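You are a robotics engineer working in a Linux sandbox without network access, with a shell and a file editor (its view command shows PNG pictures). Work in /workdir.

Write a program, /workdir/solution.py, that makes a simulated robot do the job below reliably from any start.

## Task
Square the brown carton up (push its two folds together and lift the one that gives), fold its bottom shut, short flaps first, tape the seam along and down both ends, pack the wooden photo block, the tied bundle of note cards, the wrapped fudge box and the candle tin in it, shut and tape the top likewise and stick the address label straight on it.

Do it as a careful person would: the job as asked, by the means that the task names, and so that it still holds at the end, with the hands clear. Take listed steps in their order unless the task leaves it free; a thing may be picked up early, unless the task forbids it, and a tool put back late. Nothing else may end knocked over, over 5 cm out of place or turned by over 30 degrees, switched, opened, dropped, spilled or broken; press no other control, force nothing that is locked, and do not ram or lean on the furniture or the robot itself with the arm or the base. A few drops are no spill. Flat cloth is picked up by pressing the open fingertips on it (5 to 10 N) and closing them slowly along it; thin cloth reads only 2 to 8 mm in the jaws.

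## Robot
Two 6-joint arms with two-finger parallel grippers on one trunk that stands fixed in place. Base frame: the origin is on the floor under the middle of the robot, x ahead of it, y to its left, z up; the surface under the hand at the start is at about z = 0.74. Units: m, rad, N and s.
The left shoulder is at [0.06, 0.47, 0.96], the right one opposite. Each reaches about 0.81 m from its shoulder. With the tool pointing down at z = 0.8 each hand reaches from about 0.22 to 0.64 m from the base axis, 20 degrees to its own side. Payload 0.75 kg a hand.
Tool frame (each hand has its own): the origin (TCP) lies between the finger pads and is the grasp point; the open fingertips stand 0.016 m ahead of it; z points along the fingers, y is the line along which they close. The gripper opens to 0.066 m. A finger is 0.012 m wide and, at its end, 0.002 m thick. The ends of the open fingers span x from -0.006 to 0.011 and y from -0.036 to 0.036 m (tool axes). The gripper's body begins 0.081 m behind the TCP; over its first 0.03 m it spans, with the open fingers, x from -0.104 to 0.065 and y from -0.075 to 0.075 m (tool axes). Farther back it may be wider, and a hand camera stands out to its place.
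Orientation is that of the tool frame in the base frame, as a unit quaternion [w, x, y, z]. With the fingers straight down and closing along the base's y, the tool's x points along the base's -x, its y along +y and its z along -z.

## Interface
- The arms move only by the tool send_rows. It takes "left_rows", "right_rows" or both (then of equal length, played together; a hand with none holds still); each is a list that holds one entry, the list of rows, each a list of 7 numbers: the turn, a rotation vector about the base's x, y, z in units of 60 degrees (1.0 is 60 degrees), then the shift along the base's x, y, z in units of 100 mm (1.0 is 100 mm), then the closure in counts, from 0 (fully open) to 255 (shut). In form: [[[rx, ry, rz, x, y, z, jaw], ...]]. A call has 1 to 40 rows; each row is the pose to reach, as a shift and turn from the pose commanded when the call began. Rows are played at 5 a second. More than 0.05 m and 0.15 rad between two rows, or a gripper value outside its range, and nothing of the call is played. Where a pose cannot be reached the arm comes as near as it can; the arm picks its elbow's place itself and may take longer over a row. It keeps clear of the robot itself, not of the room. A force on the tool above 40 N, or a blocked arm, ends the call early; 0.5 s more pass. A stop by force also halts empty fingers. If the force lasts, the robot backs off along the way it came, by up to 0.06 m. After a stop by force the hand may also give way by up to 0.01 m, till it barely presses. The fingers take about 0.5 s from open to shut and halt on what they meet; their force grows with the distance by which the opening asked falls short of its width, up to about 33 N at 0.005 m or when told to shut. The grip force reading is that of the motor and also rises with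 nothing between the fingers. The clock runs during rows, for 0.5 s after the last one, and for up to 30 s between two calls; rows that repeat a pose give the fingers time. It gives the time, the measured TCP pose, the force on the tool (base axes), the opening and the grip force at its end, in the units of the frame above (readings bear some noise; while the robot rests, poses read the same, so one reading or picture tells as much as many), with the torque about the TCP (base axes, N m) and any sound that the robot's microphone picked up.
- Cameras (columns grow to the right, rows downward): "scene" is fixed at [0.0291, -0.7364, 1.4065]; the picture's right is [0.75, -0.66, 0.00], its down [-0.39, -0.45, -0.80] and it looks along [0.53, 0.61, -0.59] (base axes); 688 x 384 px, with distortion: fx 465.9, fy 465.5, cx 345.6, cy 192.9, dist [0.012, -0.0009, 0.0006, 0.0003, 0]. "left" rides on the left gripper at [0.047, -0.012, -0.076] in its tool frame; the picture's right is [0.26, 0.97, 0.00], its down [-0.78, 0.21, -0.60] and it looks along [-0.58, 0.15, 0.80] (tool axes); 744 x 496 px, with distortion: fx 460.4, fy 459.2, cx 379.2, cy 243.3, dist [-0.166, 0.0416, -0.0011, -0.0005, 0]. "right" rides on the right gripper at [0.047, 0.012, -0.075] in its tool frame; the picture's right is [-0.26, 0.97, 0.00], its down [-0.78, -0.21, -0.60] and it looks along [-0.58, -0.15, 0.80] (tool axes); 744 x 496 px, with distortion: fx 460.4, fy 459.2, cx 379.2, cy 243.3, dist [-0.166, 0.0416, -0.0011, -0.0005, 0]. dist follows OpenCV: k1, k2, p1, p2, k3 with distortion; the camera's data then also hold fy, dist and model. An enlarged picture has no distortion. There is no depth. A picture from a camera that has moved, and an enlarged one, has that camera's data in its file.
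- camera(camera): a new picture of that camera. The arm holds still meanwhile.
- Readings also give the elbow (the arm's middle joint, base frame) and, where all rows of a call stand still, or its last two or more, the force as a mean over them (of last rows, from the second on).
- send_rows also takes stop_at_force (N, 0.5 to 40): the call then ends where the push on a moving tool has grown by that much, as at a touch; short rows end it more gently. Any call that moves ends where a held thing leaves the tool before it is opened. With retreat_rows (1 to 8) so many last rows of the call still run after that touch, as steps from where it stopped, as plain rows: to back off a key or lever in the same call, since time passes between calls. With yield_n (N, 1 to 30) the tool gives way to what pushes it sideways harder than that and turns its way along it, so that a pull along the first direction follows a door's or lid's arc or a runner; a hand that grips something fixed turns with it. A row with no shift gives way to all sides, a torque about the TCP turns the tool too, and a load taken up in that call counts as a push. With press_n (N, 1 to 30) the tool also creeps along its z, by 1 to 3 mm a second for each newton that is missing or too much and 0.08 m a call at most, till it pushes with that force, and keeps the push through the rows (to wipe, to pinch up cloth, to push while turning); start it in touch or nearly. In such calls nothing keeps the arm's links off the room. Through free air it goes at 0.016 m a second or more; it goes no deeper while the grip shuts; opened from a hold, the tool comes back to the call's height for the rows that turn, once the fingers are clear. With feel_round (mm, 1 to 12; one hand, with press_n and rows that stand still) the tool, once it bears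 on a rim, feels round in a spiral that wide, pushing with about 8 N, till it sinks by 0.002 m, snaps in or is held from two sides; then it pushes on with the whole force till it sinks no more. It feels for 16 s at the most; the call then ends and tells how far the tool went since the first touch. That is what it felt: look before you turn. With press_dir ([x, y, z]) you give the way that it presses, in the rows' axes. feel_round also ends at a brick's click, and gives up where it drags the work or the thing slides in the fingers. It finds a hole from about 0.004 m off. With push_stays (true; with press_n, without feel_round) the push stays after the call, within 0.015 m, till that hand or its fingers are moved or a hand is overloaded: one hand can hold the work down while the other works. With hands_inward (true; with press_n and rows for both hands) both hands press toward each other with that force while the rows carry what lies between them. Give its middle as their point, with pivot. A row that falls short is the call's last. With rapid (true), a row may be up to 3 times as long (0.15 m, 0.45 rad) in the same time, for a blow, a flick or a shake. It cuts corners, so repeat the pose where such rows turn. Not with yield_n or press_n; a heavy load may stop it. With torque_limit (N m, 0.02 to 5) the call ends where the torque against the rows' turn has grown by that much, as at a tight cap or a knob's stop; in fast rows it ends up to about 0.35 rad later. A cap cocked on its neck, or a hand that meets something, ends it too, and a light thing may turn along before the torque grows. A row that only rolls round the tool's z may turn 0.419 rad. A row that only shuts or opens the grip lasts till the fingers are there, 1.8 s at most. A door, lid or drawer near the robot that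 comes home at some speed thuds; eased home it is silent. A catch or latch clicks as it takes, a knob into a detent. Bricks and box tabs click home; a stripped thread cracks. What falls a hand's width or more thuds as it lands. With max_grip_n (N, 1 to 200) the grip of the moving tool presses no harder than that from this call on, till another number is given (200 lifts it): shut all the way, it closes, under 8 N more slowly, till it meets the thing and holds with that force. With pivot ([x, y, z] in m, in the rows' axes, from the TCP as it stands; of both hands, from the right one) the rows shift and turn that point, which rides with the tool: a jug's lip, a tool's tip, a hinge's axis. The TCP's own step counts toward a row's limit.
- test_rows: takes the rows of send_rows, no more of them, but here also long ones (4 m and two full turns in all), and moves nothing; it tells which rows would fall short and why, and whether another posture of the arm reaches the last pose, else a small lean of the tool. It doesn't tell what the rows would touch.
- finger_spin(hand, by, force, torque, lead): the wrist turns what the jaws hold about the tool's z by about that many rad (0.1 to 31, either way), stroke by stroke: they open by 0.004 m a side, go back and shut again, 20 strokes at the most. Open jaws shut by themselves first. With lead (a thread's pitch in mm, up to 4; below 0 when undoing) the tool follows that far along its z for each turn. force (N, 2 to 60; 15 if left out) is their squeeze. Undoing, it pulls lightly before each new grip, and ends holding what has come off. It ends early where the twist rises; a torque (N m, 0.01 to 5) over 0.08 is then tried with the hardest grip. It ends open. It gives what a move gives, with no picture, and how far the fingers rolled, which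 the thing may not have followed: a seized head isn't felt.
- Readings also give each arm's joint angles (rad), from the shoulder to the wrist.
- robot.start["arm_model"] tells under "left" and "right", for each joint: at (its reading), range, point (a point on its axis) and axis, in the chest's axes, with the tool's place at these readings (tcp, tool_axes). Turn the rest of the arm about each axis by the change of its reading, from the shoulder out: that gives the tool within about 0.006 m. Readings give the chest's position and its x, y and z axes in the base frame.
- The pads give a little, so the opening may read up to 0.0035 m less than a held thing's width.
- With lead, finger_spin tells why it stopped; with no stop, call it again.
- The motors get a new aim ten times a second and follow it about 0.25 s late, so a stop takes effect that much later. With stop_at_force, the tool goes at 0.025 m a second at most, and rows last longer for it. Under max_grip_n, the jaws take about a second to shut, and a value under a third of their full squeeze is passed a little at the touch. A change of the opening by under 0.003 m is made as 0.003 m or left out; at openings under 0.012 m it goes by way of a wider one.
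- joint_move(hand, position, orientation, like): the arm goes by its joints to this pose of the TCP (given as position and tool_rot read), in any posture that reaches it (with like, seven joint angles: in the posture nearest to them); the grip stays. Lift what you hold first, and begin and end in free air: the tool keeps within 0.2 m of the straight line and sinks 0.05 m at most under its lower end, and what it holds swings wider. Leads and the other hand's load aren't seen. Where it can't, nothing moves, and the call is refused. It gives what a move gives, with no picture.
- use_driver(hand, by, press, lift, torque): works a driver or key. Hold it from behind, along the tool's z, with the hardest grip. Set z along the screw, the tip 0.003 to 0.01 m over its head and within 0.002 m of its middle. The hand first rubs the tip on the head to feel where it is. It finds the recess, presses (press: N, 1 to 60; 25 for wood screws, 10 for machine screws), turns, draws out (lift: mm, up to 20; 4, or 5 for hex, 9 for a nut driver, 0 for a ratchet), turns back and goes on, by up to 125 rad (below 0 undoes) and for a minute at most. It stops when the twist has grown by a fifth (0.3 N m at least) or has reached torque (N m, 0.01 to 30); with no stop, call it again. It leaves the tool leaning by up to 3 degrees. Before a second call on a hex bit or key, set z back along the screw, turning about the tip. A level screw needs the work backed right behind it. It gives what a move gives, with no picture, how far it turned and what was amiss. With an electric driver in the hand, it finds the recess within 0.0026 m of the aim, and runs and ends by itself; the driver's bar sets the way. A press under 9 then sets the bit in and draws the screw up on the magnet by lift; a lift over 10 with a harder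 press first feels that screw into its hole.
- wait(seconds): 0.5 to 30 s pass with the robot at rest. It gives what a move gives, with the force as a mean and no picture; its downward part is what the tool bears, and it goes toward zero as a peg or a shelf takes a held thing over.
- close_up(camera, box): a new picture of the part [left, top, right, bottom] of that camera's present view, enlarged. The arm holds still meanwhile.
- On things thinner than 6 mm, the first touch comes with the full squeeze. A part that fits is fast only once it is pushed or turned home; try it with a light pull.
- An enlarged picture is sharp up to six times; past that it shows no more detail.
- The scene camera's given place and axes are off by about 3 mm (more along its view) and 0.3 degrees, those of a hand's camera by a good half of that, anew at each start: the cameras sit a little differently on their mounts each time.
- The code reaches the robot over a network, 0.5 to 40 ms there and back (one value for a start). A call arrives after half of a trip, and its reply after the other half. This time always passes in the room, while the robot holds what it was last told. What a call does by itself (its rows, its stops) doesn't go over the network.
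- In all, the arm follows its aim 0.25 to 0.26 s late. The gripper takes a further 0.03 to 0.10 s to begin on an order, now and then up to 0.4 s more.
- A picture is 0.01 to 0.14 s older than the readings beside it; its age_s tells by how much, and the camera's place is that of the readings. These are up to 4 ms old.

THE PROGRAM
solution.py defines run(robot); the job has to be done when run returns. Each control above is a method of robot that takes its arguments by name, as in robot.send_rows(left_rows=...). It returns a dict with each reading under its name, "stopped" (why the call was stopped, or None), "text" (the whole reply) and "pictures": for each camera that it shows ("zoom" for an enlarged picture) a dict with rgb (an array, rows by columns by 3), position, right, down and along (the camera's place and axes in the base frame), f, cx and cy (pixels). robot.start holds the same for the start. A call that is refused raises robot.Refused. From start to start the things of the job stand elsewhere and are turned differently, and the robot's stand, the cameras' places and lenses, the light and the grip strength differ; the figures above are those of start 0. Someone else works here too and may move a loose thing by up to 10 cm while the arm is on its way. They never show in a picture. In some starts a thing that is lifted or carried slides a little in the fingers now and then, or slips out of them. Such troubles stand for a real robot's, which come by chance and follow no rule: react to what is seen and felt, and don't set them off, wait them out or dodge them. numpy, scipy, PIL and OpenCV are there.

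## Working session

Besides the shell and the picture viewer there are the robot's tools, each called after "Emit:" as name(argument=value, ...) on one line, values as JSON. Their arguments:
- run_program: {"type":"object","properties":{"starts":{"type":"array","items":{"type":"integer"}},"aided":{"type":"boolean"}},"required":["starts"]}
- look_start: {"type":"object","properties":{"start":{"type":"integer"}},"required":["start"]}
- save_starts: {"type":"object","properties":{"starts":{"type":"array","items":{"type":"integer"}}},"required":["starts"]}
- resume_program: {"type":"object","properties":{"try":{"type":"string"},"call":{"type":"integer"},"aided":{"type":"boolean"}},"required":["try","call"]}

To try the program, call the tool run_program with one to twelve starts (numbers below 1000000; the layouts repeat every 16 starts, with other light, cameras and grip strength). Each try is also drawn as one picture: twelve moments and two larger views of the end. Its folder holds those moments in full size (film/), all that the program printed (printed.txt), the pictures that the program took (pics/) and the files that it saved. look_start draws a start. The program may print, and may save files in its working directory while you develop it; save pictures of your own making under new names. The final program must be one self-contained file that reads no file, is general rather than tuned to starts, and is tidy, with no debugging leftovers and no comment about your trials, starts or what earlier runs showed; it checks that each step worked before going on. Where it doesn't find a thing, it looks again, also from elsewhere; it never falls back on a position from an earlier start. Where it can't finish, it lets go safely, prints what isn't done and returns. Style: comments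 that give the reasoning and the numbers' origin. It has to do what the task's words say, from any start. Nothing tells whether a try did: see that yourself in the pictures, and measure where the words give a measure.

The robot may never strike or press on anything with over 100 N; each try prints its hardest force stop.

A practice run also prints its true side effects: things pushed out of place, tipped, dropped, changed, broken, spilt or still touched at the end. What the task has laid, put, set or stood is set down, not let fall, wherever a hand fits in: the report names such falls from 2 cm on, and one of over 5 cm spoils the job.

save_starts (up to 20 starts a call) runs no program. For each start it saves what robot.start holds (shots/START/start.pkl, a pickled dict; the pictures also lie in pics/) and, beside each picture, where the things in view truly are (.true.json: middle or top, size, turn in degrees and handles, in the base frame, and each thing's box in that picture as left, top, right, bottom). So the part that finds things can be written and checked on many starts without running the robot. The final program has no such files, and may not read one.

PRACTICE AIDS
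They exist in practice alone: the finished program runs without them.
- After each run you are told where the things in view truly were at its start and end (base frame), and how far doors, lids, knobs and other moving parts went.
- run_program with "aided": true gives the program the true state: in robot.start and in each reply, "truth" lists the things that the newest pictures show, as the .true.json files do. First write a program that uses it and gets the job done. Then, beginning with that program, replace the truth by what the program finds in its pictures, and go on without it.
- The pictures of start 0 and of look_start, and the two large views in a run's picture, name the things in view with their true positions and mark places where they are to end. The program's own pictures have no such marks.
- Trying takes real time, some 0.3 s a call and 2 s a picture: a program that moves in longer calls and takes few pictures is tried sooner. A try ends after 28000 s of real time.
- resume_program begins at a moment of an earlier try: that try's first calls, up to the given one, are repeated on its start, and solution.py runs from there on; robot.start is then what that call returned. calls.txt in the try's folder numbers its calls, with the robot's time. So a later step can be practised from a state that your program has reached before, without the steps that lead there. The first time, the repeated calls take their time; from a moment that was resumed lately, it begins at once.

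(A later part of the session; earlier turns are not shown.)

Emit:
run_program(starts=[24,25,26,27,28,29,30,31], aided=true)

```text
start 24: the program ran to its end; ended at 138 s after 51 calls; force stops 0; side effects: none; picture: runs/063_start24/film.png
truly, at the start (base frame, m): brown carton middle [0.483, -0.134, 0.742], turned -104.0 degrees; wooden photo block middle [0.383, 0.124, 0.752], turned -81.0 degrees; brown carton inside top [0.442, -0.123, 0.813], turned -104.0 degrees; tied bundle of note cards middle [0.551, 0.058, 0.75], turned 112.0 degrees; wrapped fudge box middle [0.33, -0.027, 0.757], turned -20.0 degrees; candle tin middle [0.491, 0.154, 0.757], turned -80.0 degrees; address label middle [0.604, 0.18, 0.815], turned -96.0 degrees; brown carton back bottom flap middle [0.367, -0.248, 0.751], turned to 0.0 degrees (shut 90.0, open 0.0); brown carton front bottom flap middle [0.402, -0.113, 0.742], turned to 0.0 degrees (shut 90.0, open 0.0); brown carton left bottom flap middle [0.413, -0.085, 0.748], turned to 0.0 degrees (shut 90.0, open 0.0); brown carton back wall middle [0.448, -0.269, 0.751], turned to 178.0 degrees (shut 90.0, open 0.0); brown carton left wall middle [0.491, -0.105, 0.748], turned to 2.0 degrees (shut 90.0, open 0.0); brown carton back top flap middle [0.529, -0.29, 0.751], turned to 0.0 degrees (shut 90.0, open 0.0); brown carton left top flap middle [0.568, -0.124, 0.748], turned to 0.0 degrees (shut 90.0, open 0.0); brown carton front top flap middle [0.564, -0.155, 0.742], turned to 0.0 degrees (shut 90.0, open 0.0)
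truly, at the end (base frame, m): brown carton middle [0.483, -0.134, 0.742], turned -104.0 degrees; wooden photo block middle [0.383, 0.124, 0.752], turned -81.0 degrees; brown carton inside top [0.442, -0.123, 0.813], turned -104.0 degrees; tied bundle of note cards middle [0.551, 0.058, 0.75], turned 112.0 degrees; wrapped fudge box middle [0.33, -0.027, 0.757], turned -20.0 degrees; candle tin middle [0.491, 0.154, 0.757], turned -80.0 degrees; address label middle [0.604, 0.18, 0.815], turned -96.0 degrees; red tape gun middle [0.536, -0.55, 0.769], turned 12.0 degrees; cardboard base middle [0.443, -0.804, 0.745], turned 88.0 degrees
truly, parts that move: brown carton back bottom flap turns from 90 (shut) to 0 (open) degrees: 0 at the start, 0 to 0 on the way, 0 at the end; brown carton front bottom flap turns from 90 (shut) to 0 (open) degrees: 0 at the start, 0 to 0 on the way, 0 at the end; brown carton left bottom flap turns from 90 (shut) to 0 (open) degrees: 0 at the start, 0 to 0 on the way, 0 at the end; brown carton back wall turns from 90 (shut) to 0 (open) degrees: 178 at the start, 178 to 178 on the way, 178 at the end; brown carton left wall turns from 90 (shut) to 0 (open) degrees: 2 at the start, 2 to 2 on the way, 2 at the end; brown carton back top flap turns from 90 (shut) to 0 (open) degrees: 0 at the start, 0 to 0 on the way, 0 at the end; brown carton left top flap turns from 90 (shut) to 0 (open) degrees: 0 at the start, 0 to 0 on the way, 0 at the end; brown carton front top flap turns from 90 (shut) to 0 (open) degrees: 0 at the start, 0 to 0 on the way, 0 at the end

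start 25: the program ran to its end; ended at 141 s after 51 calls; force stops 0; side effects: none; picture: runs/063_start25/film.png
truly, at the start (base frame, m): brown carton middle [0.45, -0.099, 0.742], turned -90.0 degrees; wooden photo block middle [0.352, 0.093, 0.752], turned -87.0 degrees; brown carton inside top [0.408, -0.099, 0.813], turned -90.0 degrees; tied bundle of note cards middle [0.443, 0.129, 0.75], turned 171.0 degrees; wrapped fudge box middle [0.34, 0.181, 0.757], turned 23.0 degrees; candle tin middle [0.315, 0.275, 0.757], turned 67.0 degrees; address label middle [0.598, 0.122, 0.815], turned -73.0 degrees; brown carton back bottom flap middle [0.367, -0.239, 0.751], turned to 0.0 degrees (shut 90.0, open 0.0); brown carton front bottom flap middle [0.366, -0.099, 0.742], turned to 0.0 degrees (shut 90.0, open 0.0); brown carton left bottom flap middle [0.37, -0.069, 0.748], turned to 0.0 degrees (shut 90.0, open 0.0); brown carton back wall middle [0.451, -0.238, 0.751], turned to 178.0 degrees (shut 90.0, open 0.0); brown carton left wall middle [0.45, -0.068, 0.748], turned to 2.0 degrees (shut 90.0, open 0.0); brown carton right bottom flap middle [0.371, -0.269, 0.744], turned to -0.0 degrees (shut 90.0, open 0.0); brown carton right wall middle [0.451, -0.269, 0.744], turned to 2.0 degrees (shut 90.0, open 0.0); brown carton back top flap middle [0.535, -0.238, 0.751], turned to 0.0 degrees (shut 90.0, open 0.0); brown carton front top flap middle [0.534, -0.098, 0.742], turned to 0.0 degrees (shut 90.0, open 0.0)
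truly, at the end (base frame, m): brown carton middle [0.45, -0.099, 0.742], turned -90.0 degrees; wooden photo block middle [0.352, 0.093, 0.752], turned -87.0 degrees; tied bundle of note cards middle [0.443, 0.129, 0.75], turned 171.0 degrees; wrapped fudge box middle [0.34, 0.181, 0.757], turned 23.0 degrees; candle tin middle [0.315, 0.275, 0.757], turned 67.0 degrees; address label middle [0.598, 0.122, 0.815], turned -73.0 degrees; red tape gun middle [0.439, -0.436, 0.769], turned 17.0 degrees
truly, parts that move: brown carton back bottom flap turns from 90 (shut) to 0 (open) degrees: 0 at the start, 0 to 0 on the way, 0 at the end; brown carton front bottom flap turns from 90 (shut) to 0 (open) degrees: 0 at the start, 0 to 0 on the way, 0 at the end; brown carton left bottom flap turns from 90 (shut) to 0 (open) degrees: 0 at the start, 0 to 0 on the way, 0 at the end; brown carton back wall turns from 90 (shut) to 0 (open) degrees: 178 at the start, 178 to 178 on the way, 178 at the end; brown carton left wall turns from 90 (shut) to 0 (open) degrees: 2 at the start, 2 to 2 on the way, 2 at the end; brown carton right bottom flap turns from 90 (shut) to 0 (open) degrees: -0 at the start, -0 to -0 on the way, -0 at the end; brown carton right wall turns from 90 (shut) to 0 (open) degrees: 2 at the start, 2 to 2 on the way, 2 at the end; brown carton back top flap turns from 90 (shut) to 0 (open) degrees: 0 at the start, 0 to 0 on the way, 0 at the end

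start 26: the program ran to its end; ended at 140 s after 51 calls; force stops 0; side effects: none; picture: runs/063_start26/film.png
truly, at the start (base frame, m): brown carton middle [0.454, -0.178, 0.742], turned -71.0 degrees; wooden photo block middle [0.366, 0.084, 0.752], turned -50.0 degrees; brown carton inside top [0.414, -0.192, 0.813], turned -71.0 degrees; tied bundle of note cards middle [0.479, 0.008, 0.75], turned 180.0 degrees; wrapped fudge box middle [0.521, 0.183, 0.757], turned -101.0 degrees; candle tin middle [0.409, 0.186, 0.757], turned -26.0 degrees; address label middle [0.589, 0.02, 0.815], turned -68.0 degrees; brown carton left bottom flap middle [0.369, -0.175, 0.748], turned to 0.0 degrees (shut 90.0, open 0.0); brown carton front bottom flap middle [0.375, -0.205, 0.742], turned to 0.0 degrees (shut 90.0, open 0.0); brown carton back bottom flap middle [0.419, -0.338, 0.751], turned to 0.0 degrees (shut 90.0, open 0.0); brown carton left wall middle [0.445, -0.15, 0.748], turned to 2.0 degrees (shut 90.0, open 0.0); brown carton back wall middle [0.499, -0.311, 0.751], turned to 178.0 degrees (shut 90.0, open 0.0); brown carton right bottom flap middle [0.433, -0.365, 0.744], turned to -0.0 degrees (shut 90.0, open 0.0); brown carton left top flap middle [0.521, -0.124, 0.748], turned to 0.0 degrees (shut 90.0, open 0.0); brown carton front top flap middle [0.534, -0.152, 0.742], turned to 0.0 degrees (shut 90.0, open 0.0); brown carton back top flap middle [0.578, -0.284, 0.751], turned to 0.0 degrees (shut 90.0, open 0.0)
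truly, at the end (base frame, m): wooden photo block middle [0.366, 0.084, 0.752], turned -50.0 degrees; brown carton inside top [0.414, -0.192, 0.813], turned -71.0 degrees; tied bundle of note cards middle [0.479, 0.008, 0.75], turned 180.0 degrees; wrapped fudge box middle [0.521, 0.183, 0.757], turned -101.0 degrees; candle tin middle [0.409, 0.186, 0.757], turned -26.0 degrees; address label middle [0.589, 0.02, 0.815], turned -68.0 degrees; red tape gun middle [0.487, -0.576, 0.769], turned 9.0 degrees; brown carton right bottom flap middle [0.433, -0.365, 0.744], turned to -0.0 degrees (shut 90.0, open 0.0); brown carton back bottom flap middle [0.419, -0.338, 0.751], turned to 0.0 degrees (shut 90.0, open 0.0)
truly, parts that move: brown carton left bottom flap turns from 90 (shut) to 0 (open) degrees: 0 at the start, 0 to 0 on the way, 0 at the end; brown carton front bottom flap turns from 90 (shut) to 0 (open) degrees: 0 at the start, 0 to 0 on the way, 0 at the end; brown carton back bottom flap turns from 90 (shut) to 0 (open) degrees: 0 at the start, 0 to 0 on the way, 0 at the end; brown carton left wall turns from 90 (shut) to 0 (open) degrees: 2 at the start, 2 to 2 on the way, 2 at the end; brown carton back wall turns from 90 (shut) to 0 (open) degrees: 178 at the start, 178 to 178 on the way, 178 at the end; brown carton right bottom flap turns from 90 (shut) to 0 (open) degrees: -0 at the start, -0 to -0 on the way, -0 at the end; brown carton left top flap turns from 90 (shut) to 0 (open) degrees: 0 at the start, 0 to 0 on the way, 0 at the end; brown carton front top flap turns from 90 (shut) to 0 (open) degrees: 0 at the start, 0 to 0 on the way, 0 at the end

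start 27: the program ran to its end; ended at 135 s after 51 calls; force stops 0; side effects: none; picture: runs/063_start27/film.png
truly, at the start (base frame, m): brown carton middle [0.48, -0.063, 0.742], turned -69.0 degrees; wooden photo block middle [0.357, 0.183, 0.752], turned -88.0 degrees; brown carton inside top [0.441, -0.078, 0.813], turned -69.0 degrees; tied bundle of note cards middle [0.498, 0.123, 0.75], turned -100.0 degrees; wrapped fudge box middle [0.344, 0.267, 0.757], turned 54.0 degrees; candle tin middle [0.491, 0.306, 0.757], turned -110.0 degrees; address label middle [0.602, 0.214, 0.815], turned -98.0 degrees; brown carton left bottom flap middle [0.395, -0.064, 0.748], turned to 0.0 degrees (shut 90.0, open 0.0); brown carton front bottom flap middle [0.402, -0.093, 0.742], turned to 0.0 degrees (shut 90.0, open 0.0); brown carton left wall middle [0.469, -0.035, 0.748], turned to 2.0 degrees (shut 90.0, open 0.0); brown carton back bottom flap middle [0.452, -0.224, 0.751], turned to 0.0 degrees (shut 90.0, open 0.0); brown carton right bottom flap middle [0.466, -0.251, 0.744], turned to -0.0 degrees (shut 90.0, open 0.0); brown carton back wall middle [0.53, -0.194, 0.751], turned to 178.0 degrees (shut 90.0, open 0.0); brown carton left top flap middle [0.544, -0.007, 0.748], turned to 0.0 degrees (shut 90.0, open 0.0); brown carton front top flap middle [0.559, -0.034, 0.742], turned to 0.0 degrees (shut 90.0, open 0.0); brown carton right wall middle [0.541, -0.223, 0.744], turned to 2.0 degrees (shut 90.0, open 0.0)
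truly, at the end (base frame, m): brown carton middle [0.48, -0.063, 0.742], turned -69.0 degrees; wooden photo block middle [0.357, 0.183, 0.752], turned -88.0 degrees; tied bundle of note cards middle [0.498, 0.123, 0.75], turned -100.0 degrees; wrapped fudge box middle [0.344, 0.267, 0.757], turned 54.0 degrees; candle tin middle [0.491, 0.306, 0.757], turned -110.0 degrees; address label middle [0.602, 0.214, 0.815], turned -98.0 degrees; red tape gun middle [0.485, -0.388, 0.769], turned 16.0 degrees
truly, parts that move: brown carton left bottom flap turns from 90 (shut) to 0 (open) degrees: 0 at the start, 0 to 0 on the way, 0 at the end; brown carton front bottom flap turns from 90 (shut) to 0 (open) degrees: 0 at the start, 0 to 0 on the way, 0 at the end; brown carton left wall turns from 90 (shut) to 0 (open) degrees: 2 at the start, 2 to 2 on the way, 2 at the end; brown carton back bottom flap turns from 90 (shut) to 0 (open) degrees: 0 at the start, 0 to 0 on the way, 0 at the end; brown carton right bottom flap turns from 90 (shut) to 0 (open) degrees: -0 at the start, -0 to -0 on the way, -0 at the end; brown carton back wall turns from 90 (shut) to 0 (open) degrees: 178 at the start, 178 to 178 on the way, 178 at the end; brown carton left top flap turns from 90 (shut) to 0 (open) degrees: 0 at the start, 0 to 0 on the way, 0 at the end; brown carton front top flap turns from 90 (shut) to 0 (open) degrees: 0 at the start, 0 to 0 on the way, 0 at the end

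start 28: the program ran to its end; ended at 137 s after 51 calls; force stops 0; side effects: none; picture: runs/063_start28/film.png
truly, at the start (base frame, m): brown carton middle [0.434, -0.226, 0.742], turned -107.0 degrees; wooden photo block middle [0.323, 0.01, 0.752], turned -93.0 degrees; brown carton inside top [0.394, -0.214, 0.813], turned -107.0 degrees; tied bundle of note cards middle [0.292, -0.101, 0.75], turned 173.0 degrees; wrapped fudge box middle [0.458, -0.004, 0.757], turned -145.0 degrees; candle tin middle [0.374, 0.105, 0.757], turned -63.0 degrees; address label middle [0.592, 0.036, 0.815], turned -67.0 degrees; brown carton back wall middle [0.394, -0.36, 0.751], turned to 178.0 degrees (shut 90.0, open 0.0); brown carton back top flap middle [0.474, -0.384, 0.751], turned to 0.0 degrees (shut 90.0, open 0.0); brown carton back bottom flap middle [0.314, -0.336, 0.751], turned to 0.0 degrees (shut 90.0, open 0.0); brown carton front top flap middle [0.514, -0.25, 0.742], turned to 0.0 degrees (shut 90.0, open 0.0); brown carton left wall middle [0.443, -0.197, 0.748], turned to 2.0 degrees (shut 90.0, open 0.0); brown carton left top flap middle [0.519, -0.22, 0.748], turned to 0.0 degrees (shut 90.0, open 0.0); brown carton front bottom flap middle [0.354, -0.202, 0.742], turned to 0.0 degrees (shut 90.0, open 0.0); brown carton left bottom flap middle [0.366, -0.174, 0.748], turned to 0.0 degrees (shut 90.0, open 0.0); label feeder middle [0.616, 0.047, 0.777], turned -67.0 degrees
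truly, at the end (base frame, m): brown carton middle [0.434, -0.226, 0.742], turned -107.0 degrees; wooden photo block middle [0.323, 0.01, 0.752], turned -93.0 degrees; brown carton inside top [0.394, -0.214, 0.813], turned -107.0 degrees; tied bundle of note cards middle [0.292, -0.101, 0.75], turned 173.0 degrees; wrapped fudge box middle [0.458, -0.004, 0.757], turned -145.0 degrees; candle tin middle [0.374, 0.105, 0.757], turned -63.0 degrees; address label middle [0.592, 0.036, 0.815], turned -67.0 degrees; brown carton right bottom flap middle [0.309, -0.366, 0.744], turned to -0.0 degrees (shut 90.0, open 0.0); red tape gun middle [0.495, -0.603, 0.769], turned 5.0 degrees; brown carton right wall middle [0.385, -0.389, 0.744], turned to 2.0 degrees (shut 90.0, open 0.0); brown carton back bottom flap middle [0.314, -0.336, 0.751], turned to 0.0 degrees (shut 90.0, open 0.0); brown carton back wall middle [0.394, -0.36, 0.751], turned to 178.0 degrees (shut 90.0, open 0.0); brown carton right top flap middle [0.462, -0.411, 0.744], turned to -0.0 degrees (shut 90.0, open 0.0); brown carton back top flap middle [0.474, -0.384, 0.751], turned to 0.0 degrees (shut 90.0, open 0.0)
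truly, parts that move: brown carton back wall turns from 90 (shut) to 0 (open) degrees: 178 at the start, 178 to 178 on the way, 178 at the end; brown carton back top flap turns from 90 (shut) to 0 (open) degrees: 0 at the start, 0 to 0 on the way, 0 at the end; brown carton back bottom flap turns from 90 (shut) to 0 (open) degrees: 0 at the start, 0 to 0 on the way, 0 at the end; brown carton front top flap turns from 90 (shut) to 0 (open) degrees: 0 at the start, 0 to 0 on the way, 0 at the end; brown carton left wall turns from 90 (shut) to 0 (open) degrees: 2 at the start, 2 to 2 on the way, 2 at the end; brown carton left top flap turns from 90 (shut) to 0 (open) degrees: 0 at the start, 0 to 0 on the way, 0 at the end; brown carton front bottom flap turns from 90 (shut) to 0 (open) degrees: 0 at the start, 0 to 0 on the way, 0 at the end; brown carton left bottom flap turns from 90 (shut) to 0 (open) degrees: 0 at the start, 0 to 0 on the way, 0 at the end

start 29: the program ran to its end; ended at 141 s after 51 calls; force stops 0; side effects: none; picture: runs/063_start29/film.png
truly, at the start (base frame, m): brown carton middle [0.378, -0.13, 0.742], turned -62.0 degrees; wooden photo block middle [0.374, 0.085, 0.752], turned -7.0 degrees; brown carton inside top [0.341, -0.15, 0.813], turned -62.0 degrees; tied bundle of note cards middle [0.479, 0.071, 0.75], turned 118.0 degrees; wrapped fudge box middle [0.353, 0.208, 0.757], turned 23.0 degrees; candle tin middle [0.479, 0.173, 0.757], turned 14.0 degrees; address label middle [0.578, 0.067, 0.815], turned -92.0 degrees; brown carton left bottom flap middle [0.293, -0.141, 0.748], turned to 0.0 degrees (shut 90.0, open 0.0); brown carton left wall middle [0.364, -0.104, 0.748], turned to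 2.0 degrees (shut 90.0, open 0.0); brown carton front bottom flap middle [0.304, -0.17, 0.742], turned to 0.0 degrees (shut 90.0, open 0.0); brown carton left top flap middle [0.435, -0.066, 0.748], turned to 0.0 degrees (shut 90.0, open 0.0); brown carton front top flap middle [0.452, -0.091, 0.742], turned to 0.0 degrees (shut 90.0, open 0.0); brown carton back bottom flap middle [0.369, -0.293, 0.751], turned to 0.0 degrees (shut 90.0, open 0.0); brown carton back wall middle [0.443, -0.254, 0.751], turned to 178.0 degrees (shut 90.0, open 0.0); brown carton back top flap middle [0.517, -0.215, 0.751], turned to 0.0 degrees (shut 90.0, open 0.0); label feeder middle [0.604, 0.067, 0.777], turned -92.0 degrees
truly, at the end (base frame, m): brown carton middle [0.378, -0.13, 0.742], turned -62.0 degrees; wooden photo block middle [0.374, 0.085, 0.752], turned -7.0 degrees; brown carton inside top [0.341, -0.15, 0.813], turned -62.0 degrees; tied bundle of note cards middle [0.479, 0.071, 0.75], turned 118.0 degrees; wrapped fudge box middle [0.353, 0.208, 0.757], turned 23.0 degrees; candle tin middle [0.479, 0.173, 0.757], turned 14.0 degrees; address label middle [0.578, 0.067, 0.815], turned -92.0 degrees; red tape gun middle [0.457, -0.492, 0.769], turned 10.0 degrees; brown carton right bottom flap middle [0.387, -0.318, 0.744], turned to -0.0 degrees (shut 90.0, open 0.0); brown carton back bottom flap middle [0.369, -0.293, 0.751], turned to 0.0 degrees (shut 90.0, open 0.0)
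truly, parts that move: brown carton left bottom flap turns from 90 (shut) to 0 (open) degrees: 0 at the start, 0 to 0 on the way, 0 at the end; brown carton left wall turns from 90 (shut) to 0 (open) degrees: 2 at the start, 2 to 2 on the way, 2 at the end; brown carton front bottom flap turns from 90 (shut) to 0 (open) degrees: 0 at the start, 0 to 0 on the way, 0 at the end; brown carton left top flap turns from 90 (shut) to 0 (open) degrees: 0 at the start, 0 to 0 on the way, 0 at the end; brown carton front top flap turns from 90 (shut) to 0 (open) degrees: 0 at the start, 0 to 0 on the way, 0 at the end; brown carton back bottom flap turns from 90 (shut) to 0 (open) degrees: 0 at the start, 0 to 0 on the way, 0 at the end; brown carton back wall turns from 90 (shut) to 0 (open) degrees: 178 at the start, 178 to 178 on the way, 178 at the end; brown carton back top flap turns from 90 (shut) to 0 (open) degrees: 0 at the start, 0 to 0 on the way, 0 at the end

start 30: the program ran to its end; ended at 135 s after 51 calls; force stops 0; side effects: none; picture: runs/063_start30/film.png
truly, at the start (base frame, m): brown carton middle [0.456, -0.062, 0.742], turned -79.0 degrees; wooden photo block middle [0.321, 0.079, 0.752], turned 146.0 degrees; brown carton inside top [0.415, -0.07, 0.813], turned -79.0 degrees; tied bundle of note cards middle [0.445, 0.092, 0.75], turned -95.0 degrees; wrapped fudge box middle [0.304, 0.262, 0.757], turned 26.0 degrees; candle tin middle [0.409, 0.22, 0.757], turned -83.0 degrees; address label middle [0.572, 0.182, 0.815], turned -53.0 degrees; label feeder middle [0.593, 0.198, 0.777], turned -53.0 degrees; brown carton left bottom flap middle [0.372, -0.047, 0.748], turned to 0.0 degrees (shut 90.0, open 0.0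); brown carton front bottom flap middle [0.374, -0.078, 0.742], turned to 0.0 degrees (shut 90.0, open 0.0); brown carton back bottom flap middle [0.4, -0.215, 0.751], turned to 0.0 degrees (shut 90.0, open 0.0); brown carton left wall middle [0.451, -0.033, 0.748], turned to 2.0 degrees (shut 90.0, open 0.0); brown carton left top flap middle [0.529, -0.018, 0.748], turned to 0.0 degrees (shut 90.0, open 0.0); brown carton right bottom flap middle [0.409, -0.244, 0.744], turned to -0.0 degrees (shut 90.0, open 0.0); brown carton back wall middle [0.482, -0.2, 0.751], turned to 178.0 degrees (shut 90.0, open 0.0); brown carton front top flap middle [0.539, -0.047, 0.742], turned to 0.0 degrees (shut 90.0, open 0.0)
truly, at the end (base frame, m): brown carton middle [0.456, -0.062, 0.742], turned -79.0 degrees; wooden photo block middle [0.321, 0.079, 0.752], turned 146.0 degrees; brown carton inside top [0.415, -0.07, 0.813], turned -79.0 degrees; tied bundle of note cards middle [0.445, 0.092, 0.75], turned -95.0 degrees; wrapped fudge box middle [0.304, 0.262, 0.757], turned 26.0 degrees; candle tin middle [0.409, 0.22, 0.757], turned -83.0 degrees; address label middle [0.572, 0.182, 0.815], turned -53.0 degrees; red tape gun middle [0.436, -0.475, 0.769], turned 10.0 degrees; cardboard base middle [0.491, -0.781, 0.745], turned 58.0 degrees
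truly, parts that move: brown carton left bottom flap turns from 90 (shut) to 0 (open) degrees: 0 at the start, 0 to 0 on the way, 0 at the end; brown carton front bottom flap turns from 90 (shut) to 0 (open) degrees: 0 at the start, 0 to 0 on the way, 0 at the end; brown carton back bottom flap turns from 90 (shut) to 0 (open) degrees: 0 at the start, 0 to 0 on the way, 0 at the end; brown carton left wall turns from 90 (shut) to 0 (open) degrees: 2 at the start, 2 to 2 on the way, 2 at the end; brown carton left top flap turns from 90 (shut) to 0 (open) degrees: 0 at the start, 0 to 0 on the way, 0 at the end; brown carton right bottom flap turns from 90 (shut) to 0 (open) degrees: -0 at the start, -0 to -0 on the way, -0 at the end; brown carton back wall turns from 90 (shut) to 0 (open) degrees: 178 at the start, 178 to 178 on the way, 178 at the end; brown carton front top flap turns from 90 (shut) to 0 (open) degrees: 0 at the start, 0 to 0 on the way, 0 at the end

start 31: the program ran to its end; ended at 136 s after 51 calls; force stops 0; side effects: none; picture: runs/063_start31/film.png
truly, at the start (base frame, m): brown carton middle [0.412, -0.116, 0.742], turned -108.0 degrees; wooden photo block middle [0.334, 0.068, 0.752], turned -99.0 degrees; brown carton inside top [0.372, -0.103, 0.813], turned -108.0 degrees; tied bundle of note cards middle [0.471, 0.064, 0.75], turned -57.0 degrees; wrapped fudge box middle [0.403, 0.173, 0.757], turned 76.0 degrees; candle tin middle [0.489, 0.232, 0.757], turned 77.0 degrees; address label middle [0.593, 0.147, 0.815], turned -115.0 degrees; brown carton left bottom flap middle [0.345, -0.063, 0.748], turned to 0.0 degrees (shut 90.0, open 0.0); brown carton front bottom flap middle [0.332, -0.09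, 0.742], turned to 0.0 degrees (shut 90.0, open 0.0); brown carton left wall middle [0.421, -0.088, 0.748], turned to 2.0 degrees (shut 90.0, open 0.0); brown carton back bottom flap middle [0.288, -0.223, 0.751], turned to 0.0 degrees (shut 90.0, open 0.0); brown carton back wall middle [0.368, -0.249, 0.751], turned to 178.0 degrees (shut 90.0, open 0.0); brown carton right bottom flap middle [0.283, -0.253, 0.744], turned to -0.0 degrees (shut 90.0, open 0.0); brown carton left top flap middle [0.497, -0.113, 0.748], turned to 0.0 degrees (shut 90.0, open 0.0); brown carton front top flap middle [0.491, -0.143, 0.742], turned to 0.0 degrees (shut 90.0, open 0.0); brown carton right wall middle [0.359, -0.278, 0.744], turned to 2.0 degrees (shut 90.0, open 0.0)
truly, at the end (base frame, m): brown carton middle [0.412, -0.116, 0.742], turned -108.0 degrees; wooden photo block middle [0.334, 0.068, 0.752], turned -99.0 degrees; brown carton inside top [0.372, -0.103, 0.813], turned -108.0 degrees; tied bundle of note cards middle [0.471, 0.064, 0.75], turned -57.0 degrees; wrapped fudge box middle [0.403, 0.173, 0.757], turned 76.0 degrees; candle tin middle [0.489, 0.232, 0.757], turned 77.0 degrees; address label middle [0.593, 0.147, 0.815], turned -115.0 degrees; red tape gun middle [0.464, -0.478, 0.769], turned 2.0 degrees; cardboard base middle [0.317, -0.806, 0.745], turned 56.0 degrees
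truly, parts that move: brown carton left bottom flap turns from 90 (shut) to 0 (open) degrees: 0 at the start, 0 to 0 on the way, 0 at the end; brown carton front bottom flap turns from 90 (shut) to 0 (open) degrees: 0 at the start, 0 to 0 on the way, 0 at the end; brown carton left wall turns from 90 (shut) to 0 (open) degrees: 2 at the start, 2 to 2 on the way, 2 at the end; brown carton back bottom flap turns from 90 (shut) to 0 (open) degrees: 0 at the start, 0 to 0 on the way, 0 at the end; brown carton back wall turns from 90 (shut) to 0 (open) degrees: 178 at the start, 178 to 178 on the way, 178 at the end; brown carton right bottom flap turns from 90 (shut) to 0 (open) degrees: -0 at the start, -0 to -0 on the way, -0 at the end; brown carton left top flap turns from 90 (shut) to 0 (open) degrees: 0 at the start, 0 to 0 on the way, 0 at the end; brown carton front top flap turns from 90 (shut) to 0 (open) degrees: 0 at the start, 0 to 0 on the way, 0 at the end
```

```bash
cd /workdir; ls; wc -l src/*.py; cat build.sh mk.sh; cat src/a_base.py src/b_cam.py
```

```text
build.sh
chk.py
des.py
dry.py
dv.py
e1.py
e10.py
e11.py
e12.py
e13.py
e14.py
e15.py
e16.py
e17.py
e18.py
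e2.py
e20.py
e21.py
e22.py
e23.py
e24.py
e25.py
e26.py
e27.py
e28.py
e29.py
e3.py
e30.py
e31.py
e32.py
e4.py
e5.py
e6.py
e7.py
e8.py
e9.py
film.py
fit.py
g.py
gunlib.py
last.sh
layouts.py
lib.py
mk.sh
mont.py
orth.py
pics
runs
scan1.py
scan2.py
sfm.py
shots
solution.py
src
start0
stiff.py
t1.py
t2.py
t3.py
t4.py
t5.py
t6.py
t7.py
t8.py
v
vw.py
vz.py
  105 src/a_base.py
   34 src/b_cam.py
   67 src/c_kin.py
   52 src/c_room.py
  218 src/d_arm.py
  191 src/e_calib.py
   63 src/x_dev.py
  730 total
#!/bin/bash
cd /workdir; cat src/[a-w]_*.py src/x_dev.py $1 > solution.py; python3 -c "compile(open('solution.py').read(),'s','exec')"
#!/bin/bash
cd /workdir; cat gunlib.py $@ > /tmp/e.py; ./build.sh /tmp/e.py
import itertools
import math

import numpy as np
import cv2
from scipy.linalg import block_diag
from scipy.optimize import least_squares
from scipy.spatial.transform import Rotation

X, Y, Z = np.eye(3)
DEG = math.pi / 180
SIDES = ("left", "right")
TABLE = 0.74
OPEN, SHUT = 0, 255


class Failed(Exception):
    """A step did not work out."""


def vec(*a):
    return np.array(a, float)


def unit(v):
    v = np.asarray(v, float)
    return v / (np.linalg.norm(v) + 1e-12)


def rot(axis, angle=None):
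    """Rotation matrix from an axis and angle, or from a rotation vector."""
    v = np.asarray(axis, float) if angle is None else unit(axis) * angle
    return cv2.Rodrigues(v.reshape(3, 1).copy())[0]


def rot_y(a):
    c, s = math.cos(a), math.sin(a)
    return np.array([[c, 0, s], [0, 1, 0], [-s, 0, c]])


def rot_z(a):
    c, s = math.cos(a), math.sin(a)
    return np.array([[c, -s, 0], [s, c, 0], [0, 0, 1]])


def rotvec(R):
    return Rotation.from_matrix(R).as_rotvec()


def pose(p=(0, 0, 0), R=None):
    T = np.eye(4)
    T[:3, 3] = p
    if R is not None:
        T[:3, :3] = R
    return T


def inv(T):
    return pose(-T[:3, :3].T @ T[:3, 3], T[:3, :3].T)


def apply(T, p):
    return np.asarray(p, float) @ T[:3, :3].T + T[:3, 3]


def shifted(T, d):
    return pose(T[:3, 3] + d, T[:3, :3])


def turned(T, axis, angle, about):
    """The pose T after a turn about a line through the point `about`."""
    R = rot(axis, angle)
    return pose(about + R @ (T[:3, 3] - about), R @ T[:3, :3])


def aim(z, y):
    """Tool axes with the fingers along z, closing as nearly along y as that allows."""
    z = unit(z)
    x = unit(np.cross(y, z))
    return np.column_stack([x, np.cross(z, x), z])


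def blend(A, B, s):
    R = rot(rotvec(B[:3, :3] @ A[:3, :3].T) * s) @ A[:3, :3]
    return pose(A[:3, 3] + s * (B[:3, 3] - A[:3, 3]), R)


def gap(A, B):
    """Distance and angle between two poses."""
    return np.linalg.norm(B[:3, 3] - A[:3, 3]), np.linalg.norm(rotvec(B[:3, :3] @ A[:3, :3].T))


def line(A, B, step=0.025, turn=0.1):
    """Poses from A (left out) to B in even steps."""
    d, a = gap(A, B)
    n = max(1, math.ceil(d / step), math.ceil(a / turn))
    return [blend(A, B, (i + 1) / n) for i in range(n)]


def wrap(a, period=2 * math.pi):
    return (a + period / 2) % period - period / 2


def heading(a):
    return vec(math.cos(a), math.sin(a), 0)


class View:
    """One picture with its camera."""

    def __init__(self, pic):
        self.rgb = np.ascontiguousarray(pic["rgb"])
        self.h, self.w = self.rgb.shape[:2]
        axes = np.column_stack([pic["right"], pic["down"], pic["along"]])
        u, _, vt = np.linalg.svd(axes)
        self.T = pose(pic["position"], u @ vt)
        self.K = np.array([[pic["f"], 0, pic["cx"]], [0, pic.get("fy", pic["f"]), pic["cy"]], [0, 0, 1.0]])
        self.dist = np.array(pic.get("dist", np.zeros(5)), float)

    def project(self, pts, T=None):
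        T = self.T if T is None else T
        c = (np.asarray(pts, float) - T[:3, 3]) @ T[:3, :3]
        depth = np.maximum(c[..., 2], 1e-3)
        x, y = c[..., 0] / depth, c[..., 1] / depth
        r2 = np.minimum(x * x + y * y, 2.0)
        k1, k2, p1, p2, k3 = self.dist
        s = 1 + r2 * (k1 + r2 * (k2 + r2 * k3))
        xd = x * s + 2 * p1 * x * y + p2 * (r2 + 2 * x * x)
        yd = y * s + p1 * (r2 + 2 * y * y) + 2 * p2 * x * y
        return np.stack([self.K[0, 0] * xd + self.K[0, 2], self.K[1, 1] * yd + self.K[1, 2]], -1)

    def rays(self, uv):
        n = cv2.undistortPointsIter(np.asarray(uv, float).reshape(-1, 1, 2), self.K, self.dist, None, None,
                                    (cv2.TERM_CRITERIA_COUNT, 20, 0)).reshape(-1, 2)
        return np.c_[n, np.ones(len(n))] @ self.T[:3, :3].T

    def on_level(self, uv, z):
        d = self.rays(uv)
        return self.T[:3, 3] + d * ((z - self.T[2, 3]) / np.minimum(d[:, 2], -1e-3))[:, None]
```

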